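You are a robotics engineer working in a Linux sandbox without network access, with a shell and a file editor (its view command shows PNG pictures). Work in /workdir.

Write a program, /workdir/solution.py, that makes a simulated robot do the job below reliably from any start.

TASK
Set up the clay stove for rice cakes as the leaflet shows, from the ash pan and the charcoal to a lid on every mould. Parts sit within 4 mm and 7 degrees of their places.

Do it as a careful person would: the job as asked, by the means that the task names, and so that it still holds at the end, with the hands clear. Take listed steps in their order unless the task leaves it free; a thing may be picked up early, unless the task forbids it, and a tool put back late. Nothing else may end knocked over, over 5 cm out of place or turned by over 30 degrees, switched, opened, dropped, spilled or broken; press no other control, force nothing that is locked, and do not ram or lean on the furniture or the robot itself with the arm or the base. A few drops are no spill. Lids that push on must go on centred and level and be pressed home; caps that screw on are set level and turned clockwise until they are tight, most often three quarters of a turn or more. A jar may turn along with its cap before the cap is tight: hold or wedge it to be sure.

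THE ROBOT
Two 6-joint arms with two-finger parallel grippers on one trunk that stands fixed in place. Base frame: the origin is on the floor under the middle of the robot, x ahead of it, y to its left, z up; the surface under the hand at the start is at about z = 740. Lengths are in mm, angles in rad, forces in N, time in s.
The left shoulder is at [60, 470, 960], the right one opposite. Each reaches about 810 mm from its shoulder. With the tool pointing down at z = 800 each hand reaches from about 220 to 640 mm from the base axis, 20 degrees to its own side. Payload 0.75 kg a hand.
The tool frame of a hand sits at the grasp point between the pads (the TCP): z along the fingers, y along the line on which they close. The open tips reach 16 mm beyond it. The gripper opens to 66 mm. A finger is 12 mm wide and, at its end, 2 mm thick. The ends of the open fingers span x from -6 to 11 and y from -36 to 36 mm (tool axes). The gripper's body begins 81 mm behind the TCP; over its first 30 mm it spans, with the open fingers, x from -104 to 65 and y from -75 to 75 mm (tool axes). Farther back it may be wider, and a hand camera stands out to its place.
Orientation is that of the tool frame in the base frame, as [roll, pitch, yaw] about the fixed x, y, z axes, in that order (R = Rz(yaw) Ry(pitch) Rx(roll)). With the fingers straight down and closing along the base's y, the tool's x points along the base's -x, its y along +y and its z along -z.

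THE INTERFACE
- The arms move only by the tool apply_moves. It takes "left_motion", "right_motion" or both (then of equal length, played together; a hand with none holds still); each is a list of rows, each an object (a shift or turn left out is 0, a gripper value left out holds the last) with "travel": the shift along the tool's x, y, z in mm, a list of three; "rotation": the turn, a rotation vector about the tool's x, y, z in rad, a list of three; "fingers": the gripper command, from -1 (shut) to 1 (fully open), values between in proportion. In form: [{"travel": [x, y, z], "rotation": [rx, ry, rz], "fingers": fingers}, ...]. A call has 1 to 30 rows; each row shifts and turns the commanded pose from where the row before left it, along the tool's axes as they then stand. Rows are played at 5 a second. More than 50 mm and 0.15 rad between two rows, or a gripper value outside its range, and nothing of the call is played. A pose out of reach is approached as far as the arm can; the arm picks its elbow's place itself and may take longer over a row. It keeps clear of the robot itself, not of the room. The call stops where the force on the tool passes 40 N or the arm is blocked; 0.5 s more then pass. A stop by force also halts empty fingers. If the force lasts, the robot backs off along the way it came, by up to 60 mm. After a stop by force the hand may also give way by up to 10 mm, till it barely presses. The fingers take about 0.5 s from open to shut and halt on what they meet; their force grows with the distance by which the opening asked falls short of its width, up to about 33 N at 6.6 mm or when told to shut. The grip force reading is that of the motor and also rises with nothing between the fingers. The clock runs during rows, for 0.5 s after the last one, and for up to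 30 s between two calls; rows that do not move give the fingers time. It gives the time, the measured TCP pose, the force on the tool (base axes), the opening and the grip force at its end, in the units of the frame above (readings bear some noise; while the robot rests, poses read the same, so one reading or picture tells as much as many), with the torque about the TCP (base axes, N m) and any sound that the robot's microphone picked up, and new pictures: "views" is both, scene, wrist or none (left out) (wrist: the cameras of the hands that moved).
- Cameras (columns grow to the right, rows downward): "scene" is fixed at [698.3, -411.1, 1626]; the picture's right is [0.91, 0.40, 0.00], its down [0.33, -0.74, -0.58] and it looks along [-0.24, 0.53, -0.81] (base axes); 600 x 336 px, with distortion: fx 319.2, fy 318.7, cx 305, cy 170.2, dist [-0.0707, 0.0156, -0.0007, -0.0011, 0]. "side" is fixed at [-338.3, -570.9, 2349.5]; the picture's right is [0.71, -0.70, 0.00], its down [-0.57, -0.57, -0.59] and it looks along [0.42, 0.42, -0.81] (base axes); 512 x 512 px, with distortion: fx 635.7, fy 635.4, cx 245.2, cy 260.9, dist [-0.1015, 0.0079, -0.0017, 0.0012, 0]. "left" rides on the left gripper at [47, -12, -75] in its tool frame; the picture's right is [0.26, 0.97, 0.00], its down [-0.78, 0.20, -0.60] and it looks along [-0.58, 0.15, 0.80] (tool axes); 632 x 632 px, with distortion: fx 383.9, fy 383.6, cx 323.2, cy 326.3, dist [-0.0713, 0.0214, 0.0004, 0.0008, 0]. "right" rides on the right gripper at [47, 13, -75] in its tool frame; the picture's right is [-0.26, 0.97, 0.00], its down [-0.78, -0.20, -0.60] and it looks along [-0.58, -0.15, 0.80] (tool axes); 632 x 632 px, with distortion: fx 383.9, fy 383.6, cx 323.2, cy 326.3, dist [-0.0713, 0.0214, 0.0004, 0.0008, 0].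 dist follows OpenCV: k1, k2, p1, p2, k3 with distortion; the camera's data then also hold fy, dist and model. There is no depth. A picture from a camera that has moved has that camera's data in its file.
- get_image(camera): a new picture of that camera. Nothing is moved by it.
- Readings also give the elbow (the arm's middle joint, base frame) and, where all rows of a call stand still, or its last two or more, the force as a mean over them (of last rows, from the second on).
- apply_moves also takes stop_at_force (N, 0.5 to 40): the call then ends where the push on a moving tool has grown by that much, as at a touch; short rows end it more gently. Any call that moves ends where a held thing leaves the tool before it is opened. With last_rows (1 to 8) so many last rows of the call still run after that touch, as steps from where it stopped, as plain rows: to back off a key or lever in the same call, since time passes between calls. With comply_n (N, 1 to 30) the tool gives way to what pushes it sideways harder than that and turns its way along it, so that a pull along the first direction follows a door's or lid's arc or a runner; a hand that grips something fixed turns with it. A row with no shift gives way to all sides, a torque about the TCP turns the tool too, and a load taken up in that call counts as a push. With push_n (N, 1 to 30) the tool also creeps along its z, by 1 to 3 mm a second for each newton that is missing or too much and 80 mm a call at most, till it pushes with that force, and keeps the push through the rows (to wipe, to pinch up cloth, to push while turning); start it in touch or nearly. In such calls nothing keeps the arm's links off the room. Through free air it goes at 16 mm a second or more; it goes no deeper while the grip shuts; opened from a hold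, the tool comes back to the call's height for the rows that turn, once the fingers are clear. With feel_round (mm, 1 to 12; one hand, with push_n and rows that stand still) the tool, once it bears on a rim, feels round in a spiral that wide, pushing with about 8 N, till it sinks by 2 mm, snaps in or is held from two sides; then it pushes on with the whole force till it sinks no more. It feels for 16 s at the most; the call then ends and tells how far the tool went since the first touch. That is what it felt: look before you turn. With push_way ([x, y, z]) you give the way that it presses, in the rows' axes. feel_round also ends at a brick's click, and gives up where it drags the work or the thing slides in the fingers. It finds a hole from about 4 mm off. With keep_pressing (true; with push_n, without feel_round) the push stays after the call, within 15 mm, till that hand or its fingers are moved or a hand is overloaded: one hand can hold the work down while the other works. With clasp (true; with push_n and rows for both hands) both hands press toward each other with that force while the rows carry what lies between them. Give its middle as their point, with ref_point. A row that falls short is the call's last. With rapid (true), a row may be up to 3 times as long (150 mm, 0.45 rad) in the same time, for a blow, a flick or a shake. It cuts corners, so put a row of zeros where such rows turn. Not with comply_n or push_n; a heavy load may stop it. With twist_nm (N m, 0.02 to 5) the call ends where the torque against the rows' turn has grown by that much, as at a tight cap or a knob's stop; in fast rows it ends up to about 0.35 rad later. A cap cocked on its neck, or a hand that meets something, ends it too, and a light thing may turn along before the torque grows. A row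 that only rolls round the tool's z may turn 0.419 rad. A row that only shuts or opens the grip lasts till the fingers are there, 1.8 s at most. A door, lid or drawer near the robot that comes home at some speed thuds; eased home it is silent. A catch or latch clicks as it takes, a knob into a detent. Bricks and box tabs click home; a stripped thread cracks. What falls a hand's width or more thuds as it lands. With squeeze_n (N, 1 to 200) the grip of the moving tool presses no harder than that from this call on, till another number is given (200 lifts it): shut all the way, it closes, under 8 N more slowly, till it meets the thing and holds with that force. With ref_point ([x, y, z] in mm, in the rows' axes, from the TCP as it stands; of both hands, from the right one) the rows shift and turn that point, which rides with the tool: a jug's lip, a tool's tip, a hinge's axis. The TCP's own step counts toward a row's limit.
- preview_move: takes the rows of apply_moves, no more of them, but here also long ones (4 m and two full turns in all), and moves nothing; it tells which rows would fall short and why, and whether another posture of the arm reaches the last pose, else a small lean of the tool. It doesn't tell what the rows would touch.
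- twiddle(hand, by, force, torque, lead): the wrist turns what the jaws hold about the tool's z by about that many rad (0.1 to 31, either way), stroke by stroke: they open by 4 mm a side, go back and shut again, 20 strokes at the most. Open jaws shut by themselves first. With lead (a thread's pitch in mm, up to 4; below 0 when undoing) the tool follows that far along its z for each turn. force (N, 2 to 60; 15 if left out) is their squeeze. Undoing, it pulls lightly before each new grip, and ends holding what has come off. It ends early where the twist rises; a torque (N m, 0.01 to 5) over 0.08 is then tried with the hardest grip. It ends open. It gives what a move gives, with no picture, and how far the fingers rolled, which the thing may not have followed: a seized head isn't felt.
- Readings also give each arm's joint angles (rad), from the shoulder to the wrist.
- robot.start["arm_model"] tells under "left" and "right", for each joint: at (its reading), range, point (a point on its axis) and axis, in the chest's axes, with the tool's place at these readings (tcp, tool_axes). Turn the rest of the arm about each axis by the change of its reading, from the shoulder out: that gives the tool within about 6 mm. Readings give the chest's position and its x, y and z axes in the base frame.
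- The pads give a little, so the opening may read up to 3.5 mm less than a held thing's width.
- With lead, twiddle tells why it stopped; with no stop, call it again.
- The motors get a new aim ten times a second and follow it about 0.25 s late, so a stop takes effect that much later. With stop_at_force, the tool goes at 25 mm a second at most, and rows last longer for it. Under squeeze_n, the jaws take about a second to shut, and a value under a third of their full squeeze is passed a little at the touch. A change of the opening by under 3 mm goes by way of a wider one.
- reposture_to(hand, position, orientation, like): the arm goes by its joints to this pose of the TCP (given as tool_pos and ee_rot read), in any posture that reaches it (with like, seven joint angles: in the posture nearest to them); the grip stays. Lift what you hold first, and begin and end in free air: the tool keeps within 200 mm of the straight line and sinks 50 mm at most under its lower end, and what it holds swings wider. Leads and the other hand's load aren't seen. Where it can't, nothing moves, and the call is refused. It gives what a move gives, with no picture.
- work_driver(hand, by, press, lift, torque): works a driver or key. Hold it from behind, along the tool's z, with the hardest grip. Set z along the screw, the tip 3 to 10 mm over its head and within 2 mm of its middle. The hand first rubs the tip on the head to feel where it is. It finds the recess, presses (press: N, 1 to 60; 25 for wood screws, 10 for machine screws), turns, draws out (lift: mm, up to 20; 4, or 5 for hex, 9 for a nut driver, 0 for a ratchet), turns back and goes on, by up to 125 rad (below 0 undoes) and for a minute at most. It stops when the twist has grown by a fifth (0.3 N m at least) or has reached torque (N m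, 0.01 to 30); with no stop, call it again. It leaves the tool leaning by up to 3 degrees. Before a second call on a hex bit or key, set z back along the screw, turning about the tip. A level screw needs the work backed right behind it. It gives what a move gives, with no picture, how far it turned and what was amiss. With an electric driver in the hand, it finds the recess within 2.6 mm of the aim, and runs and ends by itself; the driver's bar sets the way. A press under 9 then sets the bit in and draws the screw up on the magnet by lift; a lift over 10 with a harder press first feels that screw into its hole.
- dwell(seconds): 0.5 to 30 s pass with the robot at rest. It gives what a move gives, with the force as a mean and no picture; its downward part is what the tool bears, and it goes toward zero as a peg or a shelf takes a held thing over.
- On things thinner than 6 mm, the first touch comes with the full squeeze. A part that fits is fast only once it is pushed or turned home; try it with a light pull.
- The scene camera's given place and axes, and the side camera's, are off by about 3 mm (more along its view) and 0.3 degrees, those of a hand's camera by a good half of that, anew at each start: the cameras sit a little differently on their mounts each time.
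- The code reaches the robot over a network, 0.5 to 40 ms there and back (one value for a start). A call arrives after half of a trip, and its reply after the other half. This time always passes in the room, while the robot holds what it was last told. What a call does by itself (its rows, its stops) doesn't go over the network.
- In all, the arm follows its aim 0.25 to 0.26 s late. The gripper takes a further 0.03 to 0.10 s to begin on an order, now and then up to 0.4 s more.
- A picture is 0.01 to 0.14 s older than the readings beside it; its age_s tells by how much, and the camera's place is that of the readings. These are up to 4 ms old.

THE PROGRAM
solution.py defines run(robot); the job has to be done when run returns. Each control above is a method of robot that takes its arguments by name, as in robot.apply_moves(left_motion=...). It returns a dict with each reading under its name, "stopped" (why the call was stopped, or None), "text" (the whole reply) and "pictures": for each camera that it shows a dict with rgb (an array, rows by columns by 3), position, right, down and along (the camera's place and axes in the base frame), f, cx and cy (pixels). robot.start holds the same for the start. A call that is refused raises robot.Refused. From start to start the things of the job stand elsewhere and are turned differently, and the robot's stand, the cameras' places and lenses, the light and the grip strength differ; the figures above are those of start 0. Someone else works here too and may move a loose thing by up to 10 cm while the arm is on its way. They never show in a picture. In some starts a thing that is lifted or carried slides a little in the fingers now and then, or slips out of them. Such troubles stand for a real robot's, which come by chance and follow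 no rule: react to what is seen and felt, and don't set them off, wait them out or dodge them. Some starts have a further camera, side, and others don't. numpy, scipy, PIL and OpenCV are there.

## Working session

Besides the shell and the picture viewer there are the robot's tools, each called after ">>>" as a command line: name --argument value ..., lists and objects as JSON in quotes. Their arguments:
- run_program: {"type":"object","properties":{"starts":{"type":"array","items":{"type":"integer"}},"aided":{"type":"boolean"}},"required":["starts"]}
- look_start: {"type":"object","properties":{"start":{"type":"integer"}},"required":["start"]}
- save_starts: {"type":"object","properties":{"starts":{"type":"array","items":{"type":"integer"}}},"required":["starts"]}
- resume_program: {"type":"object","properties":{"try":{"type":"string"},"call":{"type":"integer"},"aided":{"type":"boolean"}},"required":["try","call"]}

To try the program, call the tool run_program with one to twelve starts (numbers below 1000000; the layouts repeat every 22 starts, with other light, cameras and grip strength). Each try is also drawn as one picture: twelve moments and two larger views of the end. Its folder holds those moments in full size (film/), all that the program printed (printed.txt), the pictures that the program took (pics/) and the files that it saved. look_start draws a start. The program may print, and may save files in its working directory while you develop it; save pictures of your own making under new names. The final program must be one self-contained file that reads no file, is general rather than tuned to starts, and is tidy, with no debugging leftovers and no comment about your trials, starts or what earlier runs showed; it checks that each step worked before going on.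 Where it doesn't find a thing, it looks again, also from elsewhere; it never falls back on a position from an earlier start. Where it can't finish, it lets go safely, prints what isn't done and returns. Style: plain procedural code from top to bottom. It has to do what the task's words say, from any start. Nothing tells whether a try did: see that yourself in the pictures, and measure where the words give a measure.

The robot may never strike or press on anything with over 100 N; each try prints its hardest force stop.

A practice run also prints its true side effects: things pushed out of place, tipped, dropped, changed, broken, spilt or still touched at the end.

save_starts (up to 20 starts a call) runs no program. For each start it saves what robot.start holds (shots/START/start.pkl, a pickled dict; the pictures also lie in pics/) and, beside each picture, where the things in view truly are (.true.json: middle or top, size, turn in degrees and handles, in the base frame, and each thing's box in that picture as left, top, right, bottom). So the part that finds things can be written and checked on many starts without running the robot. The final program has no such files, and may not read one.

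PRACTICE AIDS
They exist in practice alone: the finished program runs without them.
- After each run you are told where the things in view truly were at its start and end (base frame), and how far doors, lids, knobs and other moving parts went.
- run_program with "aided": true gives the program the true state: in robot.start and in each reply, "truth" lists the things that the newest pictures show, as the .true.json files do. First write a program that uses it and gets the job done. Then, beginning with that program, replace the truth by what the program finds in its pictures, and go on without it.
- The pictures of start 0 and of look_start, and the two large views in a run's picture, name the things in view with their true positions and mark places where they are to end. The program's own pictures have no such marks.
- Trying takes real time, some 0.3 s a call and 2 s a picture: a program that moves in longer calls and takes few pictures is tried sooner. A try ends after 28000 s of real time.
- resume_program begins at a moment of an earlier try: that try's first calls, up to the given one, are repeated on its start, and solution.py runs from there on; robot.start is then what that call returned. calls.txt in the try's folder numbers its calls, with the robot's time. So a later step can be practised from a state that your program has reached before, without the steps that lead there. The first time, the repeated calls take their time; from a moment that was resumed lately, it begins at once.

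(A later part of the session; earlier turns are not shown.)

>>> run_program --starts '[139,140,141,142,143,144,145,146,147,148]'

```text
start 139: the program ran to its end; ended at 735 s after 444 calls; force stops 1, the hardest at 40 N; side effects: none; picture: runs/031_start139/film.png
truly, at the start (base frame, mm): clay stove middle [499.0, 285.0, 800.0], turned -90.0 degrees; ash pan middle [260.0, 596.0, 756.0], turned 3.0 degrees; charcoal basket middle [279.0, 810.0, 768.0], turned 9.0 degrees; mould plate middle [472.0, 689.0, 745.0], turned 89.0 degrees; clay mould middle [272.0, 111.0, 751.0], turned 93.0 degrees; mould lid middle [286.0, 10.0, 757.0], turned -61.0 degrees; clay mould middle [244.0, -94.0, 751.0], turned 97.0 degrees; mould lid middle [306.0, 385.0, 757.0], turned 112.0 degrees; clay mould middle [325.0, -101.0, 751.0], turned 102.0 degrees; mould lid middle [377.0, -189.0, 757.0], turned 62.0 degrees; clay mould middle [465.0, 63.0, 751.0], turned -90.0 degrees; mould lid middle [467.0, -170.0, 757.0], turned -168.0 degrees; clay mould middle [382.0, -8.0, 751.0], turned -161.0 degrees; mould lid middle [352.0, 108.0, 757.0], turned 95.0 degrees; clay mould middle [513.0, -28.0, 751.0], turned 84.0 degrees; mould lid middle [667.0, 55.0, 757.0], turned 91.0 degrees
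truly, at the end (base frame, mm): clay stove middle [495.0, 294.0, 800.0], turned -150.0 degrees; ash pan middle [458.0, 359.0, 764.0], turned -149.0 degrees; charcoal basket middle [496.0, 293.0, 812.0], turned -65.0 degrees; mould plate middle [495.0, 295.0, 857.0], turned 30.0 degrees; clay mould middle [495.0, 294.0, 861.0], turned 138.0 degrees; mould lid middle [427.0, 294.0, 884.0], turned -46.0 degrees; clay mould middle [427.0, 294.0, 861.0], turned -74.0 degrees; mould lid middle [495.0, 294.0, 884.0], turned -8.0 degrees; clay mould middle [462.0, 236.0, 861.0], turned 87.0 degrees; mould lid middle [463.0, 236.0, 884.0], turned 100.0 degrees; clay mould middle [529.0, 353.0, 861.0], turned -29.0 degrees; mould lid middle [562.0, 293.0, 884.0], turned -62.0 degrees; clay mould middle [461.0, 353.0, 861.0], turned -132.0 degrees; mould lid middle [460.0, 353.0, 884.0], turned 125.0 degrees; clay mould middle [530.0, 236.0, 861.0], turned 99.0 degrees; mould lid middle [529.0, 236.0, 884.0], turned 154.0 degrees
the left arm was stopped: stopped in row 5 (left hand): the held thing left the tool; the commanded pose is now the measured one
the left arm was stopped: stopped in row 8 (left hand): the held thing left the tool; the commanded pose is now the measured one
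The stove is set up.

start 140: the program ran to its end; ended at 681 s after 387 calls; force stops 0; side effects: none; picture: runs/031_start140/film.png
truly, at the start (base frame, mm): clay stove middle [467.0, 348.0, 800.0], turned -92.0 degrees; ash pan middle [261.0, 509.0, 756.0], turned 10.0 degrees; charcoal basket middle [252.0, 721.0, 768.0], turned -67.0 degrees; mould plate middle [486.0, 700.0, 745.0], turned -106.0 degrees; clay mould middle [255.0, 325.0, 751.0], turned 30.0 degrees; mould lid middle [263.0, 78.0, 757.0], turned -63.0 degrees; clay mould middle [259.0, -74.0, 751.0], turned 155.0 degrees; mould lid middle [274.0, 225.0, 757.0], turned 90.0 degrees; clay mould middle [370.0, -35.0, 751.0], turned -163.0 degrees; mould lid middle [666.0, 83.0, 757.0], turned 101.0 degrees; clay mould middle [454.0, 159.0, 751.0], turned -70.0 degrees; mould lid middle [336.0, -232.0, 757.0], turned -103.0 degrees; clay mould middle [555.0, 26.0, 751.0], turned 15.0 degrees; mould lid middle [658.0, 243.0, 757.0], turned -128.0 degrees; clay mould middle [634.0, -77.0, 751.0], turned 100.0 degrees; mould lid middle [474.0, -159.0, 757.0], turned 96.0 degrees
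truly, at the end (base frame, mm): clay stove middle [471.0, 388.0, 800.0], turned -142.0 degrees; ash pan middle [427.0, 447.0, 764.0], turned -142.0 degrees; charcoal basket middle [472.0, 387.0, 812.0], turned -133.0 degrees; mould plate middle [471.0, 387.0, 857.0], turned -142.0 degrees; clay mould middle [472.0, 388.0, 861.0], turned 38.0 degrees; mould lid middle [498.0, 451.0, 884.0], turned -9.0 degrees; clay mould middle [429.0, 441.0, 861.0], turned 148.0 degrees; mould lid middle [473.0, 389.0, 884.0], turned 129.0 degrees; clay mould middle [405.0, 378.0, 861.0], turned -79.0 degrees; mould lid middle [446.0, 324.0, 884.0], turned 172.0 degrees; clay mould middle [497.0, 450.0, 861.0], turned -2.0 degrees; mould lid middle [539.0, 397.0, 884.0], turned 70.0 degrees; clay mould middle [445.0, 323.0, 861.0], turned -22.0 degrees; mould lid middle [406.0, 378.0, 884.0], turned -134.0 degrees; clay mould middle [538.0, 397.0, 861.0], turned -106.0 degrees; mould lid middle [514.0, 333.0, 884.0], turned -91.0 degrees
The stove is set up.

start 141: the program ran to its end; ended at 401 s after 207 calls; force stops 0; side effects: none; picture: runs/031_start141/film.png
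truly, at the start (base frame, mm): clay stove middle [490.0, 314.0, 800.0], turned -87.0 degrees; ash pan middle [294.0, 614.0, 756.0], turned 2.0 degrees; charcoal basket middle [294.0, 822.0, 768.0], turned -71.0 degrees; mould plate middle [485.0, 600.0, 745.0], turned -96.0 degrees; clay mould middle [235.0, 273.0, 751.0], turned 60.0 degrees; mould lid middle [356.0, 115.0, 757.0], turned -94.0 degrees; clay mould middle [319.0, -56.0, 751.0], turned 147.0 degrees; mould lid middle [257.0, 459.0, 757.0], turned 104.0 degrees; clay mould middle [342.0, 32.0, 751.0], turned -80.0 degrees; mould lid middle [280.0, -192.0, 757.0], turned -2.0 degrees; clay mould middle [469.0, 118.0, 751.0], turned -87.0 degrees; mould lid middle [431.0, -248.0, 757.0], turned -69.0 degrees; clay mould middle [451.0, -31.0, 751.0], turned -110.0 degrees; mould lid middle [586.0, 124.0, 757.0], turned -35.0 degrees; clay mould middle [569.0, 14.0, 751.0], turned -44.0 degrees; mould lid middle [668.0, -50.0, 757.0], turned -59.0 degrees
truly, at the end (base frame, mm): clay stove middle [498.0, 331.0, 800.0], turned -34.0 degrees; ash pan middle [457.0, 269.0, 764.0], turned -34.0 degrees; charcoal basket middle [498.0, 331.0, 812.0], turned -152.0 degrees; mould plate middle [498.0, 331.0, 857.0], turned -34.0 degrees; clay mould middle [497.0, 329.0, 861.0], turned -140.0 degrees; mould lid middle [277.0, 365.0, 757.0], turned -109.0 degrees; clay mould middle [319.0, -56.0, 751.0], turned 147.0 degrees; mould lid middle [257.0, 459.0, 757.0], turned 104.0 degrees; clay mould middle [474.0, 126.0, 751.0], turned -51.0 degrees; mould lid middle [280.0, -192.0, 757.0], turned -2.0 degrees; clay mould middle [430.0, 336.0, 861.0], turned -62.0 degrees; mould lid middle [431.0, -248.0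, 757.0], turned -69.0 degrees; clay mould middle [451.0, -31.0, 751.0], turned -110.0 degrees; mould lid middle [586.0, 124.0, 757.0], turned -35.0 degrees; clay mould middle [569.0, 14.0, 751.0], turned -44.0 degrees; mould lid middle [668.0, -50.0, 757.0], turned -59.0 degrees
the left arm was stopped: stopped in row 9 (left hand): the held thing left the tool; the commanded pose is now the measured one
the mould is not where it was seen
the mould is not where it was seen
the mould is not where it was seen
the mould is not where it was seen
the mould is not where it was seen
the mould is not where it was seen
the mould is not where it was seen
the mould is not where it was seen
the mould is not where it was seen
Not done: 5 mould, 7 lid

start 142: the program ran to its end; ended at 743 s after 442 calls; force stops 0; side effects: none; picture: runs/031_start142/film.png
truly, at the start (base frame, mm): clay stove middle [492.0, 319.0, 800.0], turned -91.0 degrees; ash pan middle [277.0, 556.0, 756.0], turned -25.0 degrees; charcoal basket middle [289.0, 733.0, 768.0], turned -88.0 degrees; mould plate middle [489.0, 611.0, 745.0], turned -91.0 degrees; clay mould middle [266.0, 103.0, 751.0], turned -14.0 degrees; mould lid middle [256.0, -26.0, 757.0], turned -45.0 degrees; clay mould middle [555.0, -135.0, 751.0], turned 89.0 degrees; mould lid middle [477.0, 81.0, 757.0], turned 55.0 degrees; clay mould middle [358.0, 97.0, 751.0], turned 122.0 degrees; mould lid middle [291.0, -167.0, 757.0], turned 12.0 degrees; clay mould middle [301.0, 252.0, 751.0], turned 75.0 degrees; mould lid middle [368.0, -26.0, 757.0], turned -12.0 degrees; clay mould middle [709.0, 188.0, 751.0], turned -15.0 degrees; mould lid middle [501.0, -42.0, 757.0], turned -83.0 degrees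; clay mould middle [598.0, 29.0, 751.0], turned -91.0 degrees; mould lid middle [389.0, -204.0, 757.0], turned 90.0 degrees
truly, at the end (base frame, mm): clay stove middle [514.0, 343.0, 800.0], turned -149.0 degrees; ash pan middle [476.0, 407.0, 764.0], turned -148.0 degrees; charcoal basket middle [514.0, 342.0, 812.0], turned -148.0 degrees; mould plate middle [514.0, 342.0, 857.0], turned -149.0 degrees; clay mould middle [547.0, 401.0, 861.0], turned 63.0 degrees; mould lid middle [548.0, 401.0, 884.0], turned 16.0 degrees; clay mould middle [583.0, 344.0, 861.0], turned 121.0 degrees; mould lid middle [477.0, 400.0, 884.0], turned 87.0 degrees; clay mould middle [478.0, 400.0, 861.0], turned 168.0 degrees; mould lid middle [482.0, 282.0, 884.0], turned 57.0 degrees; clay mould middle [514.0, 343.0, 861.0], turned 106.0 degrees; mould lid middle [446.0, 341.0, 884.0], turned 28.0 degrees; clay mould middle [481.0, 282.0, 861.0], turned -134.0 degrees; mould lid middle [550.0, 284.0, 884.0], turned -55.0 degrees; clay mould middle [446.0, 340.0, 861.0], turned -43.0 degrees; mould lid middle [582.0, 343.0, 884.0], turned 121.0 degrees
the plate slipped out of the fingers
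the plate slipped out of the fingers
the lid slipped out of the fingers
The stove is set up.

start 143: the program ran to its end; ended at 528 s after 394 calls; force stops 1, the hardest at 40 N; side effects: none; picture: runs/031_start143/film.png
truly, at the start (base frame, mm): clay stove middle [466.0, 166.0, 800.0], turned -86.0 degrees; ash pan middle [270.0, 444.0, 756.0], turned 11.0 degrees; charcoal basket middle [281.0, 624.0, 768.0], turned -132.0 degrees; mould plate middle [498.0, 471.0, 745.0], turned -86.0 degrees; clay mould middle [278.0, 66.0, 751.0], turned -105.0 degrees; mould lid middle [304.0, -124.0, 757.0], turned 94.0 degrees; clay mould middle [561.0, -315.0, 751.0], turned -175.0 degrees; mould lid middle [271.0, 253.0, 757.0], turned -150.0 degrees; clay mould middle [275.0, -348.0, 751.0], turned 154.0 degrees; mould lid middle [271.0, -213.0, 757.0], turned 50.0 degrees; clay mould middle [386.0, -45.0, 751.0], turned -105.0 degrees; mould lid middle [401.0, -134.0, 757.0], turned 18.0 degrees; clay mould middle [494.0, -204.0, 751.0], turned 98.0 degrees; mould lid middle [654.0, -58.0, 757.0], turned -118.0 degrees; clay mould middle [511.0, -30.0, 751.0], turned -125.0 degrees; mould lid middle [637.0, -188.0, 757.0], turned 64.0 degrees
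truly, at the end (base frame, mm): clay stove middle [493.0, 156.0, 800.0], turned -168.0 degrees; ash pan middle [480.0, 229.0, 764.0], turned -169.0 degrees; charcoal basket middle [492.0, 157.0, 812.0], turned 151.0 degrees; mould plate middle [491.0, 155.0, 866.0], turned -106.0 degrees; clay mould middle [278.0, 66.0, 751.0], turned -105.0 degrees; mould lid middle [304.0, -124.0, 757.0], turned 94.0 degrees; clay mould middle [561.0, -315.0, 751.0], turned -175.0 degrees; mould lid middle [271.0, 253.0, 757.0], turned -150.0 degrees; clay mould middle [275.0, -348.0, 751.0], turned 154.0 degrees; mould lid middle [271.0, -213.0, 757.0], turned 50.0 degrees; clay mould middle [386.0, -45.0, 751.0], turned -105.0 degrees; mould lid middle [401.0, -134.0, 757.0], turned 18.0 degrees; clay mould middle [494.0, -204.0, 751.0], turned 98.0 degrees; mould lid middle [654.0, -58.0, 757.0], turned -118.0 degrees; clay mould middle [511.0, -30.0, 751.0], turned -125.0 degrees; mould lid middle [637.0, -188.0, 757.0], turned 64.0 degrees
the left arm was stopped: stopped in row 4 (left hand): the held thing left the tool; the commanded pose is now the measured one
Not done: 1 plate, 7 mould, 7 lid

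start 144: the program ran to its end; ended at 713 s after 434 calls; force stops 0; side effects: none; picture: runs/031_start144/film.png
truly, at the start (base frame, mm): clay stove middle [476.0, 307.0, 800.0], turned -88.0 degrees; ash pan middle [281.0, 325.0, 756.0], turned 176.0 degrees; charcoal basket middle [337.0, 806.0, 768.0], turned 6.0 degrees; mould plate middle [430.0, 594.0, 745.0], turned -180.0 degrees; clay mould middle [257.0, 173.0, 751.0], turned 173.0 degrees; mould lid middle [262.0, 31.0, 757.0], turned -92.0 degrees; clay mould middle [602.0, -83.0, 751.0], turned -17.0 degrees; mould lid middle [357.0, 120.0, 757.0], turned -90.0 degrees; clay mould middle [256.0, -211.0, 751.0], turned 79.0 degrees; mould lid middle [395.0, -245.0, 757.0], turned -20.0 degrees; clay mould middle [433.0, 125.0, 751.0], turned -89.0 degrees; mould lid middle [349.0, 22.0, 757.0], turned -56.0 degrees; clay mould middle [445.0, -3.0, 751.0], turned 115.0 degrees; mould lid middle [533.0, 116.0, 757.0], turned -87.0 degrees; clay mould middle [702.0, 239.0, 751.0], turned -27.0 degrees; mould lid middle [575.0, 35.0, 757.0], turned -16.0 degrees
truly, at the end (base frame, mm): clay stove middle [480.0, 345.0, 800.0], turned -143.0 degrees; ash pan middle [435.0, 405.0, 764.0], turned -142.0 degrees; charcoal basket middle [479.0, 346.0, 812.0], turned -62.0 degrees; mould plate middle [480.0, 345.0, 857.0], turned -143.0 degrees; clay mould middle [480.0, 346.0, 861.0], turned -180.0 degrees; mould lid middle [506.0, 410.0, 884.0], turned -43.0 degrees; clay mould middle [546.0, 354.0, 861.0], turned -104.0 degrees; mould lid middle [479.0, 346.0, 884.0], turned -67.0 degrees; clay mould middle [453.0, 284.0, 861.0], turned 102.0 degrees; mould lid middle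 [547.0, 354.0, 884.0], turned 95.0 degrees; clay mould middle [507.0, 409.0, 861.0], turned -21.0 degrees; mould lid middle [439.0, 399.0, 884.0], turned -3.0 degrees; clay mould middle [439.0, 400.0, 861.0], turned 152.0 degrees; mould lid middle [413.0, 338.0, 884.0], turned -69.0 degrees; clay mould middle [412.0, 338.0, 861.0], turned -21.0 degrees; mould lid middle [520.0, 291.0, 884.0], turned 7.0 degrees
the fingers missed the lid
the lid is not where it was seen
The stove is set up.

start 145: the program ran to its end; ended at 665 s after 405 calls; force stops 0; side effects: none; picture: runs/031_start145/film.png
truly, at the start (base frame, mm): clay stove middle [468.0, 268.0, 800.0], turned -88.0 degrees; ash pan middle [289.0, 505.0, 756.0], turned 0.0 degrees; charcoal basket middle [267.0, 712.0, 768.0], turned 165.0 degrees; mould plate middle [481.0, 597.0, 745.0], turned -86.0 degrees; clay mould middle [291.0, 202.0, 751.0], turned 95.0 degrees; mould lid middle [257.0, 13.0, 757.0], turned 80.0 degrees; clay mould middle [252.0, -85.0, 751.0], turned -87.0 degrees; mould lid middle [391.0, 80.0, 757.0], turned -91.0 degrees; clay mould middle [345.0, -10.0, 751.0], turned -94.0 degrees; mould lid middle [364.0, -191.0, 757.0], turned 180.0 degrees; clay mould middle [486.0, 83.0, 751.0], turned 2.0 degrees; mould lid middle [640.0, 33.0, 757.0], turned -171.0 degrees; clay mould middle [347.0, -102.0, 751.0], turned 77.0 degrees; mould lid middle [446.0, -80.0, 757.0], turned -28.0 degrees; clay mould middle [539.0, -17.0, 751.0], turned -112.0 degrees; mould lid middle [554.0, -178.0, 757.0], turned 89.0 degrees
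truly, at the end (base frame, mm): clay stove middle [474.0, 286.0, 800.0], turned -142.0 degrees; ash pan middle [428.0, 345.0, 764.0], turned -142.0 degrees; charcoal basket middle [473.0, 286.0, 812.0], turned 99.0 degrees; mould plate middle [474.0, 286.0, 857.0], turned -143.0 degrees; clay mould middle [474.0, 285.0, 861.0], turned -167.0 degrees; mould lid middle [501.0, 350.0, 884.0], turned 118.0 degrees; clay mould middle [432.0, 340.0, 861.0], turned -63.0 degrees; mould lid middle [432.0, 341.0, 884.0], turned -97.0 degrees; clay mould middle [500.0, 350.0, 861.0], turned -8.0 degrees; mould lid middle [516.0, 232.0, 884.0], turned -126.0 degrees; clay mould middle [406.0, 278.0, 861.0], turned -19.0 degrees; mould lid middle [448.0, 223.0, 884.0], turned 128.0 degrees; clay mould middle [447.0, 224.0, 861.0], turned 71.0 degrees; mould lid middle [407.0, 278.0, 884.0], turned -4.0 degrees; clay mould middle [516.0, 231.0, 861.0], turned -88.0 degrees; mould lid middle [542.0, 295.0, 884.0], turned 158.0 degrees
the fingers missed the mould
the mould is not where it was seen
The stove is set up.

start 146: the program ran to its end; ended at 631 s after 375 calls; force stops 0; side effects: none; picture: runs/031_start146/film.png
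truly, at the start (base frame, mm): clay stove middle [455.0, 295.0, 800.0], turned -90.0 degrees; ash pan middle [290.0, 570.0, 756.0], turned -16.0 degrees; charcoal basket middle [281.0, 783.0, 768.0], turned -95.0 degrees; mould plate middle [506.0, 622.0, 745.0], turned -93.0 degrees; clay mould middle [253.0, 353.0, 751.0], turned 167.0 degrees; mould lid middle [310.0, -122.0, 757.0], turned -2.0 degrees; clay mould middle [268.0, 211.0, 751.0], turned -114.0 degrees; mould lid middle [355.0, 97.0, 757.0], turned -34.0 degrees; clay mould middle [266.0, -24.0, 751.0], turned -92.0 degrees; mould lid middle [368.0, -18.0, 757.0], turned 79.0 degrees; clay mould middle [462.0, 107.0, 751.0], turned -94.0 degrees; mould lid middle [467.0, -1.0, 757.0], turned -120.0 degrees; clay mould middle [663.0, 126.0, 751.0], turned -25.0 degrees; mould lid middle [557.0, -177.0, 757.0], turned -73.0 degrees; clay mould middle [676.0, 238.0, 751.0], turned 22.0 degrees; mould lid middle [576.0, -78.0, 757.0], turned 76.0 degrees
truly, at the end (base frame, mm): clay stove middle [456.0, 336.0, 800.0], turned -143.0 degrees; ash pan middle [411.0, 396.0, 764.0], turned -144.0 degrees; charcoal basket middle [455.0, 337.0, 812.0], turned -177.0 degrees; mould plate middle [456.0, 337.0, 857.0], turned -143.0 degrees; clay mould middle [456.0, 337.0, 861.0], turned -35.0 degrees; mould lid middle [429.0, 274.0, 884.0], turned 34.0 degrees; clay mould middle [483.0, 399.0, 861.0], turned -46.0 degrees; mould lid middle [483.0, 399.0, 884.0], turned 18.0 degrees; clay mould middle [415.0, 391.0, 861.0], turned -24.0 degrees; mould lid middle [414.0, 392.0, 884.0], turned 131.0 degrees; clay mould middle [388.0, 329.0, 861.0], turned -26.0 degrees; mould lid middle [389.0, 328.0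, 884.0], turned -98.0 degrees; clay mould middle [497.0, 282.0, 861.0], turned -19.0 degrees; mould lid middle [522.0, 344.0, 884.0], turned -6.0 degrees; clay mould middle [430.0, 275.0, 861.0], turned -77.0 degrees; mould lid middle [496.0, 283.0, 884.0], turned 126.0 degrees
The stove is set up.

start 147: the program ran to its end; ended at 683 s after 394 calls; force stops 0; side effects: none; picture: runs/031_start147/film.png
truly, at the start (base frame, mm): clay stove middle [487.0, 246.0, 800.0], turned -91.0 degrees; ash pan middle [286.0, 441.0, 756.0], turned -167.0 degrees; charcoal basket middle [288.0, 706.0, 768.0], turned -103.0 degrees; mould plate middle [502.0, 583.0, 745.0], turned -97.0 degrees; clay mould middle [244.0, 300.0, 751.0], turned 171.0 degrees; mould lid middle [370.0, -59.0, 757.0], turned -163.0 degrees; clay mould middle [235.0, -91.0, 751.0], turned 14.0 degrees; mould lid middle [358.0, 43.0, 757.0], turned -104.0 degrees; clay mould middle [633.0, -175.0, 751.0], turned 121.0 degrees; mould lid middle [545.0, -297.0, 757.0], turned 146.0 degrees; clay mould middle [455.0, 64.0, 751.0], turned -86.0 degrees; mould lid middle [257.0, 77.0, 757.0], turned 15.0 degrees; clay mould middle [516.0, -15.0, 751.0], turned 12.0 degrees; mould lid middle [537.0, 70.0, 757.0], turned -90.0 degrees; clay mould middle [667.0, 79.0, 751.0], turned 103.0 degrees; mould lid middle [527.0, -113.0, 757.0], turned -119.0 degrees
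truly, at the end (base frame, mm): clay stove middle [447.0, 278.0, 800.0], turned -150.0 degrees; ash pan middle [411.0, 344.0, 764.0], turned -150.0 degrees; charcoal basket middle [446.0, 279.0, 812.0], turned 179.0 degrees; mould plate middle [446.0, 278.0, 857.0], turned -151.0 degrees; clay mould middle [447.0, 278.0, 861.0], turned -53.0 degrees; mould lid middle [413.0, 338.0, 884.0], turned -119.0 degrees; clay mould middle [413.0, 338.0, 861.0], turned 179.0 degrees; mould lid middle [481.0, 335.0, 884.0], turned -59.0 degrees; clay mould middle [514.0, 277.0, 861.0], turned 28.0 degrees; mould lid middle [515.0, 277.0, 884.0], turned -140.0 degrees; clay mould middle [481.0, 336.0, 861.0], turned -16.0 degrees; mould lid middle [447.0, 278.0, 884.0], turned 45.0 degrees; clay mould middle [379.0, 279.0, 861.0], turned 50.0 degrees; mould lid middle [379.0, 278.0, 884.0], turned -90.0 degrees; clay mould middle [478.0, 219.0, 861.0], turned 56.0 degrees; mould lid middle [413.0, 220.0, 884.0], turned -60.0 degrees
the fingers missed the mould
the mould is not where it was seen
The stove is set up.

start 148: the program ran to its end; ended at 834 s after 537 calls; force stops 0; side effects: none; picture: runs/031_start148/film.png
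truly, at the start (base frame, mm): clay stove middle [441.0, 281.0, 800.0], turned -86.0 degrees; ash pan middle [243.0, 478.0, 756.0], turned 1.0 degrees; charcoal basket middle [284.0, 706.0, 768.0], turned 83.0 degrees; mould plate middle [487.0, 577.0, 745.0], turned -93.0 degrees; clay mould middle [248.0, 224.0, 751.0], turned 11.0 degrees; mould lid middle [271.0, 93.0, 757.0], turned -168.0 degrees; clay mould middle [343.0, -134.0, 751.0], turned -143.0 degrees; mould lid middle [523.0, -163.0, 757.0], turned -93.0 degrees; clay mould middle [325.0, -8.0, 751.0], turned -111.0 degrees; mould lid middle [393.0, -233.0, 757.0], turned -102.0 degrees; clay mould middle [645.0, 150.0, 751.0], turned -17.0 degrees; mould lid middle [417.0, 63.0, 757.0], turned -153.0 degrees; clay mould middle [446.0, -139.0, 751.0], turned -83.0 degrees; mould lid middle [626.0, -118.0, 757.0], turned 18.0 degrees; clay mould middle [541.0, 14.0, 751.0], turned -80.0 degrees; mould lid middle [442.0, -27.0, 757.0], turned 105.0 degrees
truly, at the end (base frame, mm): clay stove middle [446.0, 274.0, 800.0], turned -161.0 degrees; ash pan middle [424.0, 345.0, 764.0], turned -162.0 degrees; charcoal basket middle [447.0, 272.0, 812.0], turned 13.0 degrees; mould plate middle [446.0, 275.0, 857.0], turned -162.0 degrees; clay mould middle [445.0, 274.0, 861.0], turned 164.0 degrees; mould lid middle [491.0, 325.0, 884.0], turned -106.0 degrees; clay mould middle [380.0, 289.0, 861.0], turned -80.0 degrees; mould lid middle [467.0, 211.0, 884.0], turned -75.0 degrees; clay mould middle [491.0, 325.0, 861.0], turned -49.0 degrees; mould lid middle [401.0, 223.0, 884.0], turned -88.0 degrees; clay mould middle [401.0, 223.0, 861.0], turned -75.0 degrees; mould lid middle [424.0, 338.0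, 884.0], turned -90.0 degrees; clay mould middle [468.0, 210.0, 861.0], turned 34.0 degrees; mould lid middle [513.0, 260.0, 884.0], turned 80.0 degrees; clay mould middle [424.0, 339.0, 861.0], turned -57.0 degrees; mould lid middle [380.0, 288.0, 884.0], turned 148.0 degrees
the plate is not where it was seen
the left arm was stopped: stopped in row 8 (left hand): the held thing left the tool; the commanded pose is now the measured one
the lid slipped out of the fingers
The stove is set up.
```

```bash
cd /workdir && ls runs/031_start141 runs/031_start141/pics | head -30 && ls runs/031_start141/pics | wc -l && cut -c1-220 runs/031_start141/calls.txt | sed -n '130,210p'
```

```text
runs/031_start141:
calls.txt
film
film.png
pics
printed.txt
solution.py

runs/031_start141/pics:
000_left.json
000_left.png
000_right.json
000_right.png
000_scene.json
000_scene.png
000_side.json
000_side.png
005_left.json
005_left.png
006_left.json
006_left.png
008_left.json
008_left.png
011_right.json
011_right.png
012_right.json
012_right.png
015_left.json
015_left.png
017_left.json
178
130 258.9 s apply_moves
131 260.2 s apply_moves
132 261.3 s apply_moves
133 262.7 s apply_moves
134 264.3 s apply_moves
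135 268.3 s apply_moves
136 269.7 s apply_moves
137 270.9 s apply_moves
138 271.6 s apply_moves
139 272.3 s apply_moves
140 273.2 s apply_moves
141 274.6 s apply_moves
142 278.3 s apply_moves
143 279.5 s apply_moves
144 280.6 s apply_moves
145 282.1 s apply_moves
146 283.6 s apply_moves
147 286.1 s apply_moves
148 286.9 s apply_moves
149 288.2 s apply_moves
150 289.6 s apply_moves
151 290.4 s reposture_to
152 292.8 s apply_moves
153 294.9 s apply_moves
154 298.1 s apply_moves
155 298.9 s apply_moves
156 300.2 s apply_moves
157 301.0 s apply_moves
158 304.0 s apply_moves
159 306.2 s apply_moves
160 310.1 s apply_moves
161 311.0 s apply_moves
162 312.3 s apply_moves
163 313.0 s apply_moves
164 316.9 s apply_moves
165 319.0 s apply_moves
166 321.8 s apply_moves
167 322.7 s apply_moves
168 324.0 s apply_moves
169 324.7 s apply_moves
170 327.0 s apply_moves
171 329.1 s apply_moves
172 332.4 s apply_moves
173 333.2 s apply_moves
174 334.5 s apply_moves
175 335.3 s apply_moves
176 338.7 s apply_moves
177 340.9 s apply_moves
178 344.9 s apply_moves
179 345.8 s apply_moves
180 347.1 s apply_moves
181 347.8 s apply_moves
182 352.1 s apply_moves
183 354.2 s apply_moves
184 357.8 s apply_moves
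185 358.6 s apply_moves
186 360.0 s apply_moves
187 360.7 s apply_moves
188 363.7 s apply_moves
189 365.8 s apply_moves
190 368.7 s apply_moves
191 369.5 s apply_moves
192 370.8 s apply_moves
193 371.6 s apply_moves
194 373.8 s apply_moves
195 375.9 s apply_moves
196 380.3 s apply_moves
197 381.2 s apply_moves
198 382.5 s apply_moves
199 383.2 s apply_moves
200 387.1 s apply_moves
201 389.2 s apply_moves
202 392.0 s apply_moves
203 392.8 s apply_moves
204 394.1 s apply_moves
205 394.9 s apply_moves
206 399.9 s apply_moves
207 401.2 s apply_moves
```

View /workdir/runs/031_start141/film.png

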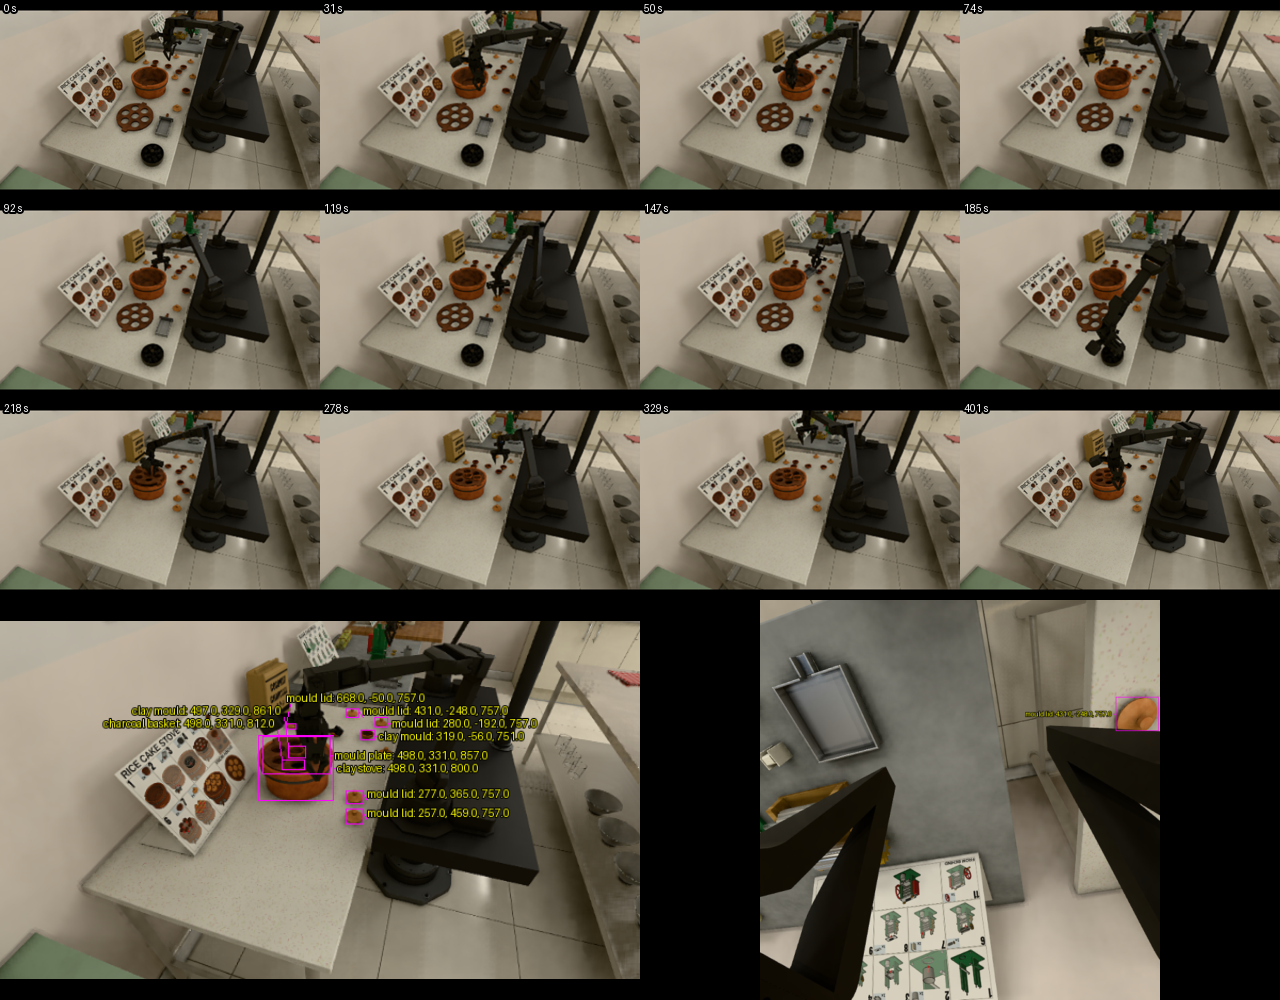

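View /workdir/runs/031_start143/film.png

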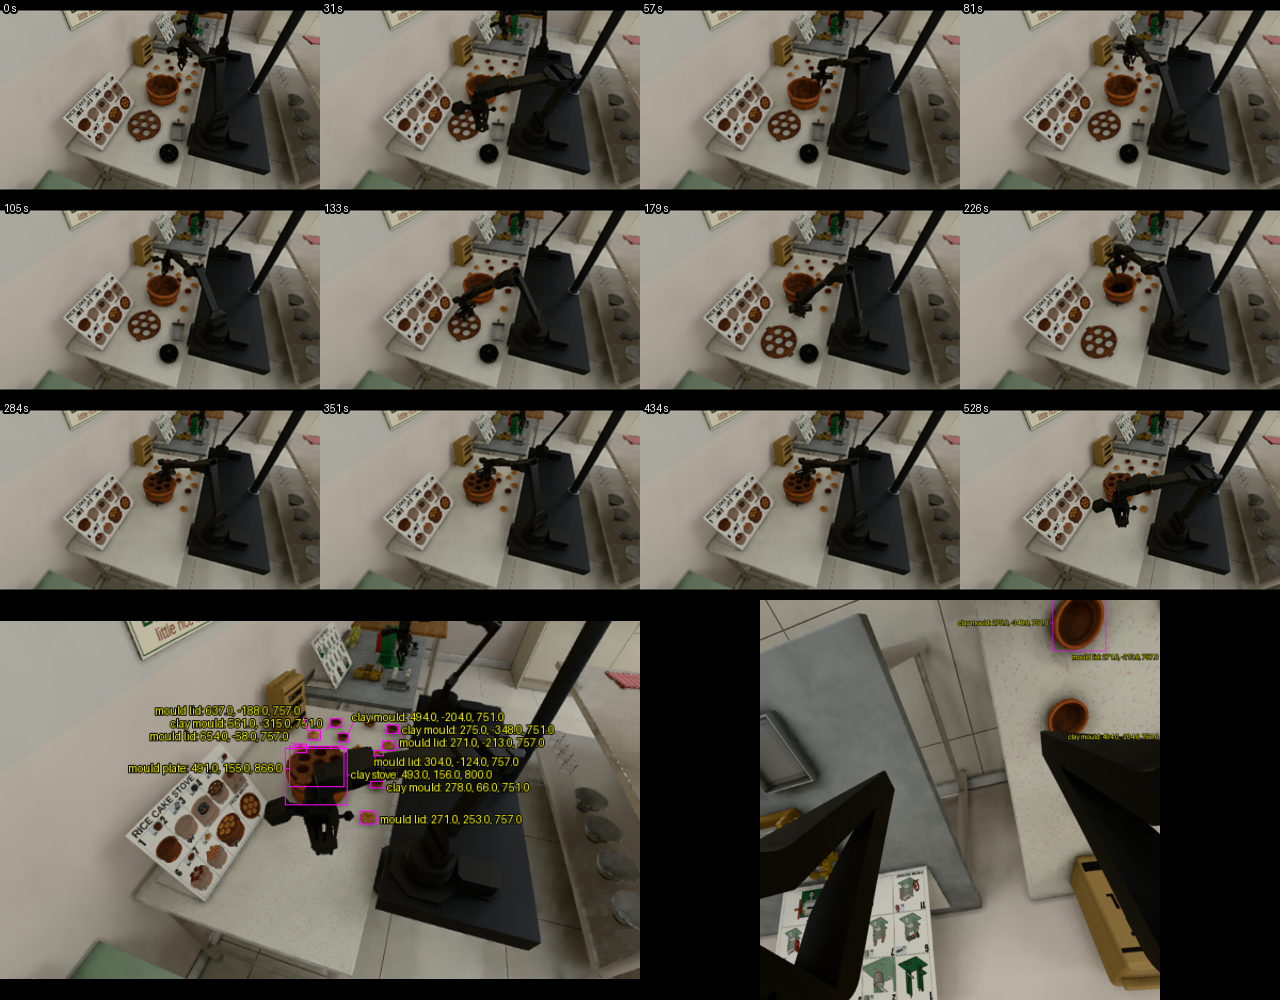

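```bash
cd /workdir && ls runs/031_start141/pics | grep png | tail -32 | tr '\n' ' '; cat tmp/mont.py; cd runs/031_start141/pics && python ../../../tmp/mont.py /workdir/tmp/m.png 4 0.55 $(ls *_left.png | tail -24 | head -12)
```

```text
167_left.png 172_left.png 173_left.png 178_left.png 179_left.png 184_left.png 185_left.png 187_left.png 191_left.png 192_left.png 193_left.png 198_left.png 199_left.png 200_left.png 204_left.png 205_left.png 207_left.png 211_left.png 212_left.png 213_left.png 218_left.png 219_left.png 220_left.png 224_left.png 225_left.png 227_left.png 231_left.png 232_left.png 233_left.png 237_left.png 239_left.png 240_left.png import sys
from PIL import Image
out=sys.argv[1]; cols=int(sys.argv[2]); sc=float(sys.argv[3]); fs=sys.argv[4:]
ims=[Image.open(f).convert('RGB') for f in fs]
ims=[i.resize((int(i.width*sc),int(i.height*sc)),Image.LANCZOS) for i in ims]
w=max(i.width for i in ims);h=max(i.height for i in ims)
W=Image.new('RGB',(w*cols,h*((len(ims)+cols-1)//cols)))
for k,i in enumerate(ims): W.paste(i,((k%cols)*w,(k//cols)*h))
W.save(out)
```

View /workdir/tmp/m.png

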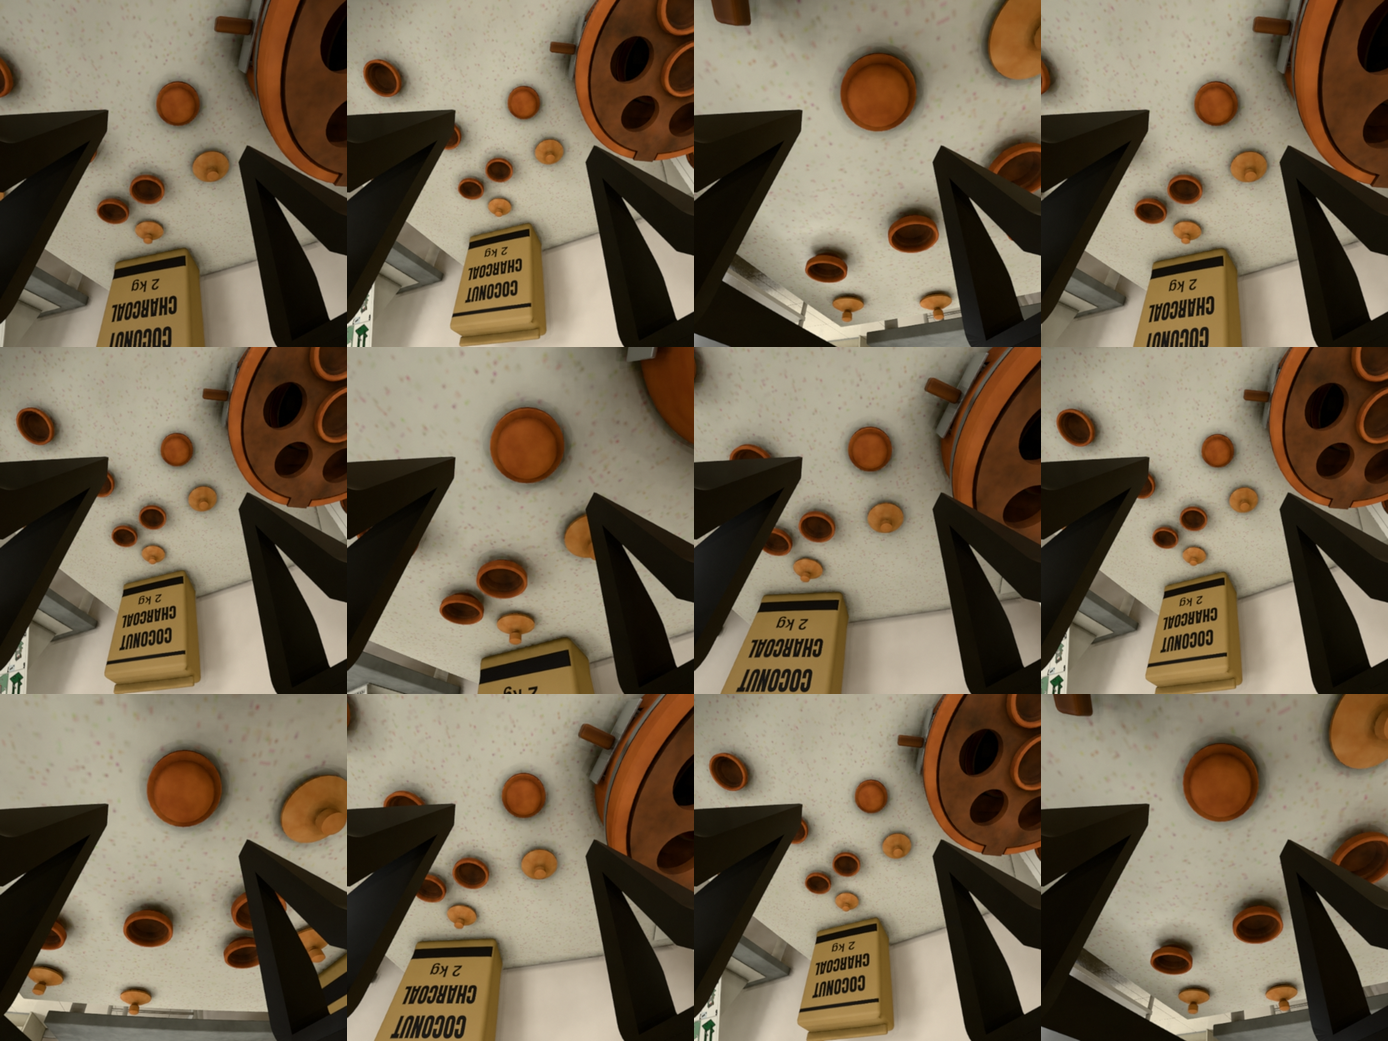

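```bash
cd /workdir/runs/031_start143 && ls pics | grep png | tr '\n' ' ' | sed 's/_left.png/L/g; s/_right.png/R/g'; echo; cat printed.txt; grep -v apply_moves calls.txt | head -20
```

```text
000L 000R 000_scene.png 000_side.png 004L 006L 008L 011R 012R 014R 015R 018L 020L 030L 032L 042L 043L 055L 057L 069L 071L 080L 082L 083L 088L 089L 094L 095L 097L 098L 103L 106L 108L 110L 111L 119L 121L 122L 123L 125L 129L 130L 132L 144L 147R 150L 151L 155L 156L 158L 176L 178L 179L 187L 188L 189L 206L 208L 209L 215L 216L 217L 236L 237L 239L 247L 248L 249L 266L 267L 268L 274L 275L 277L 296L 297L 298L 306L 307L 308L 327L 328L 329L 337L 338L 339L 358L 359L 360L 367L 369L 370L 388L 389L 390L 397L 398L 399L 419L 420L 421L 430L 431L 432L 
the left arm was stopped: stopped in row 4 (left hand): the held thing left the tool; the commanded pose is now the measured one
Not done: 1 plate, 7 mould, 7 lid
1 0.8 s reposture_to
2 1.6 s reposture_to
52 108.2 s reposture_to
145 273.4 s reposture_to
173 303.7 s reposture_to
392 522.8 s reposture_to
```

```bash
cd /workdir/runs/031_start143/pics && python ../../../tmp/mont.py /workdir/tmp/m.png 4 0.55 150_left.png 151_left.png 155_left.png 156_left.png 158_left.png 176_left.png 178_left.png 179_left.png 187_left.png 188_left.png 189_left.png 206_left.png
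```

```text
(no output)
```

View /workdir/tmp/m.png

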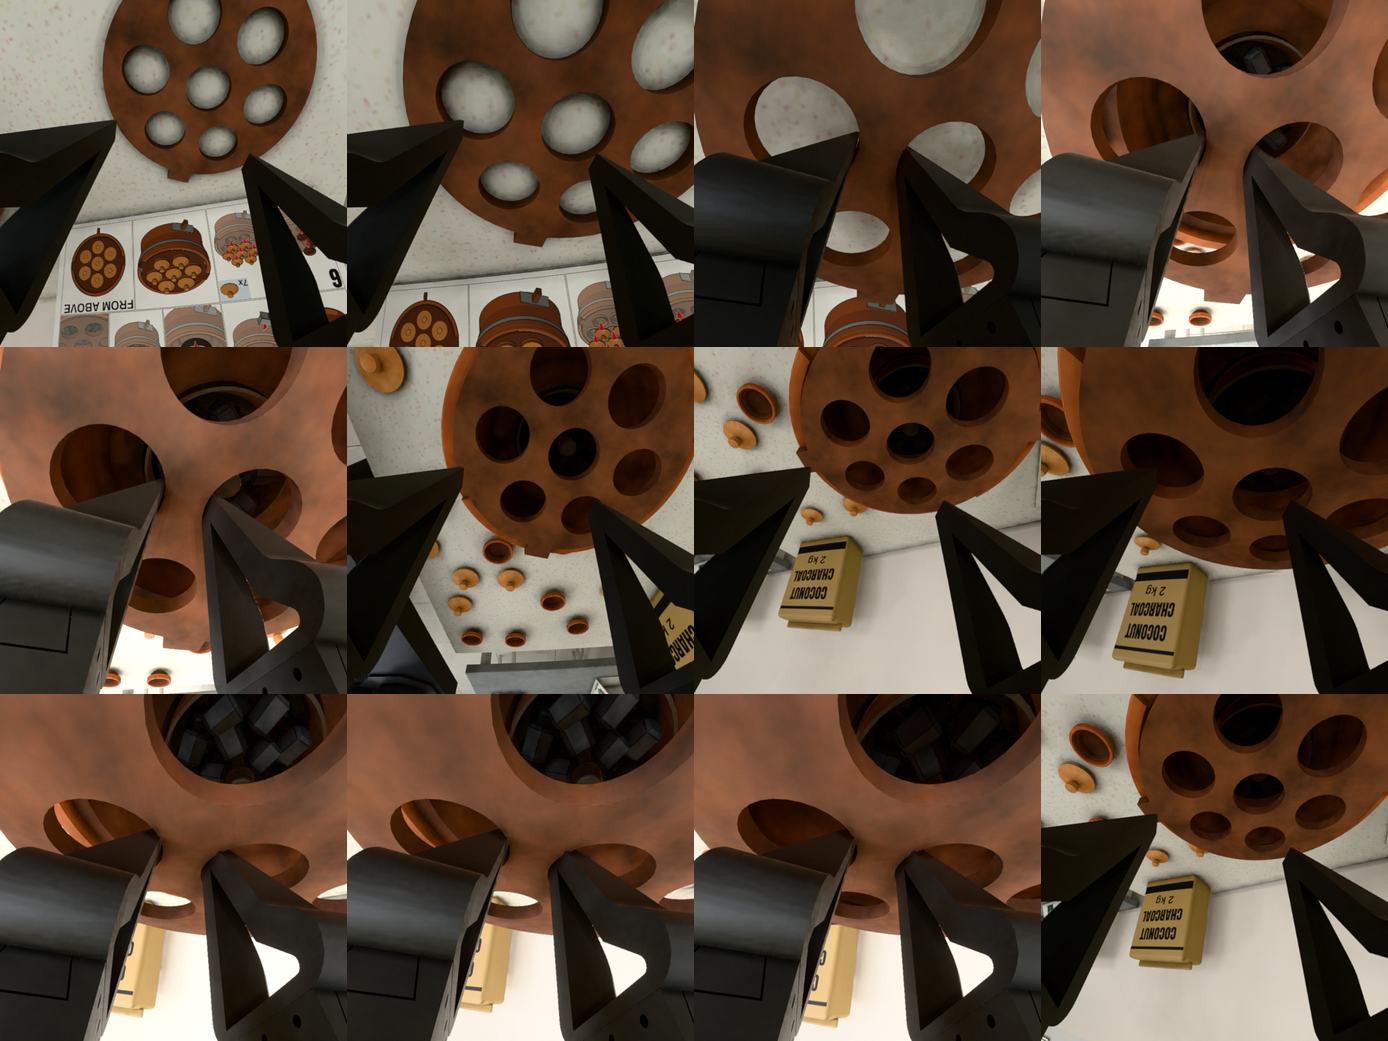

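```bash
cd /workdir/runs/031_start143/pics && python ../../../tmp/mont.py /workdir/tmp/m.png 5 0.45 004_left.png 006_left.png 008_left.png 018_left.png 020_left.png 030_left.png 071_left.png 080_left.png 082_left.png 083_left.png 088_left.png 089_left.png 094_left.png 095_left.png 097_left.png 098_left.png 103_left.png 122_left.png 123_left.png 125_left.png
```

```text
(no output)
```

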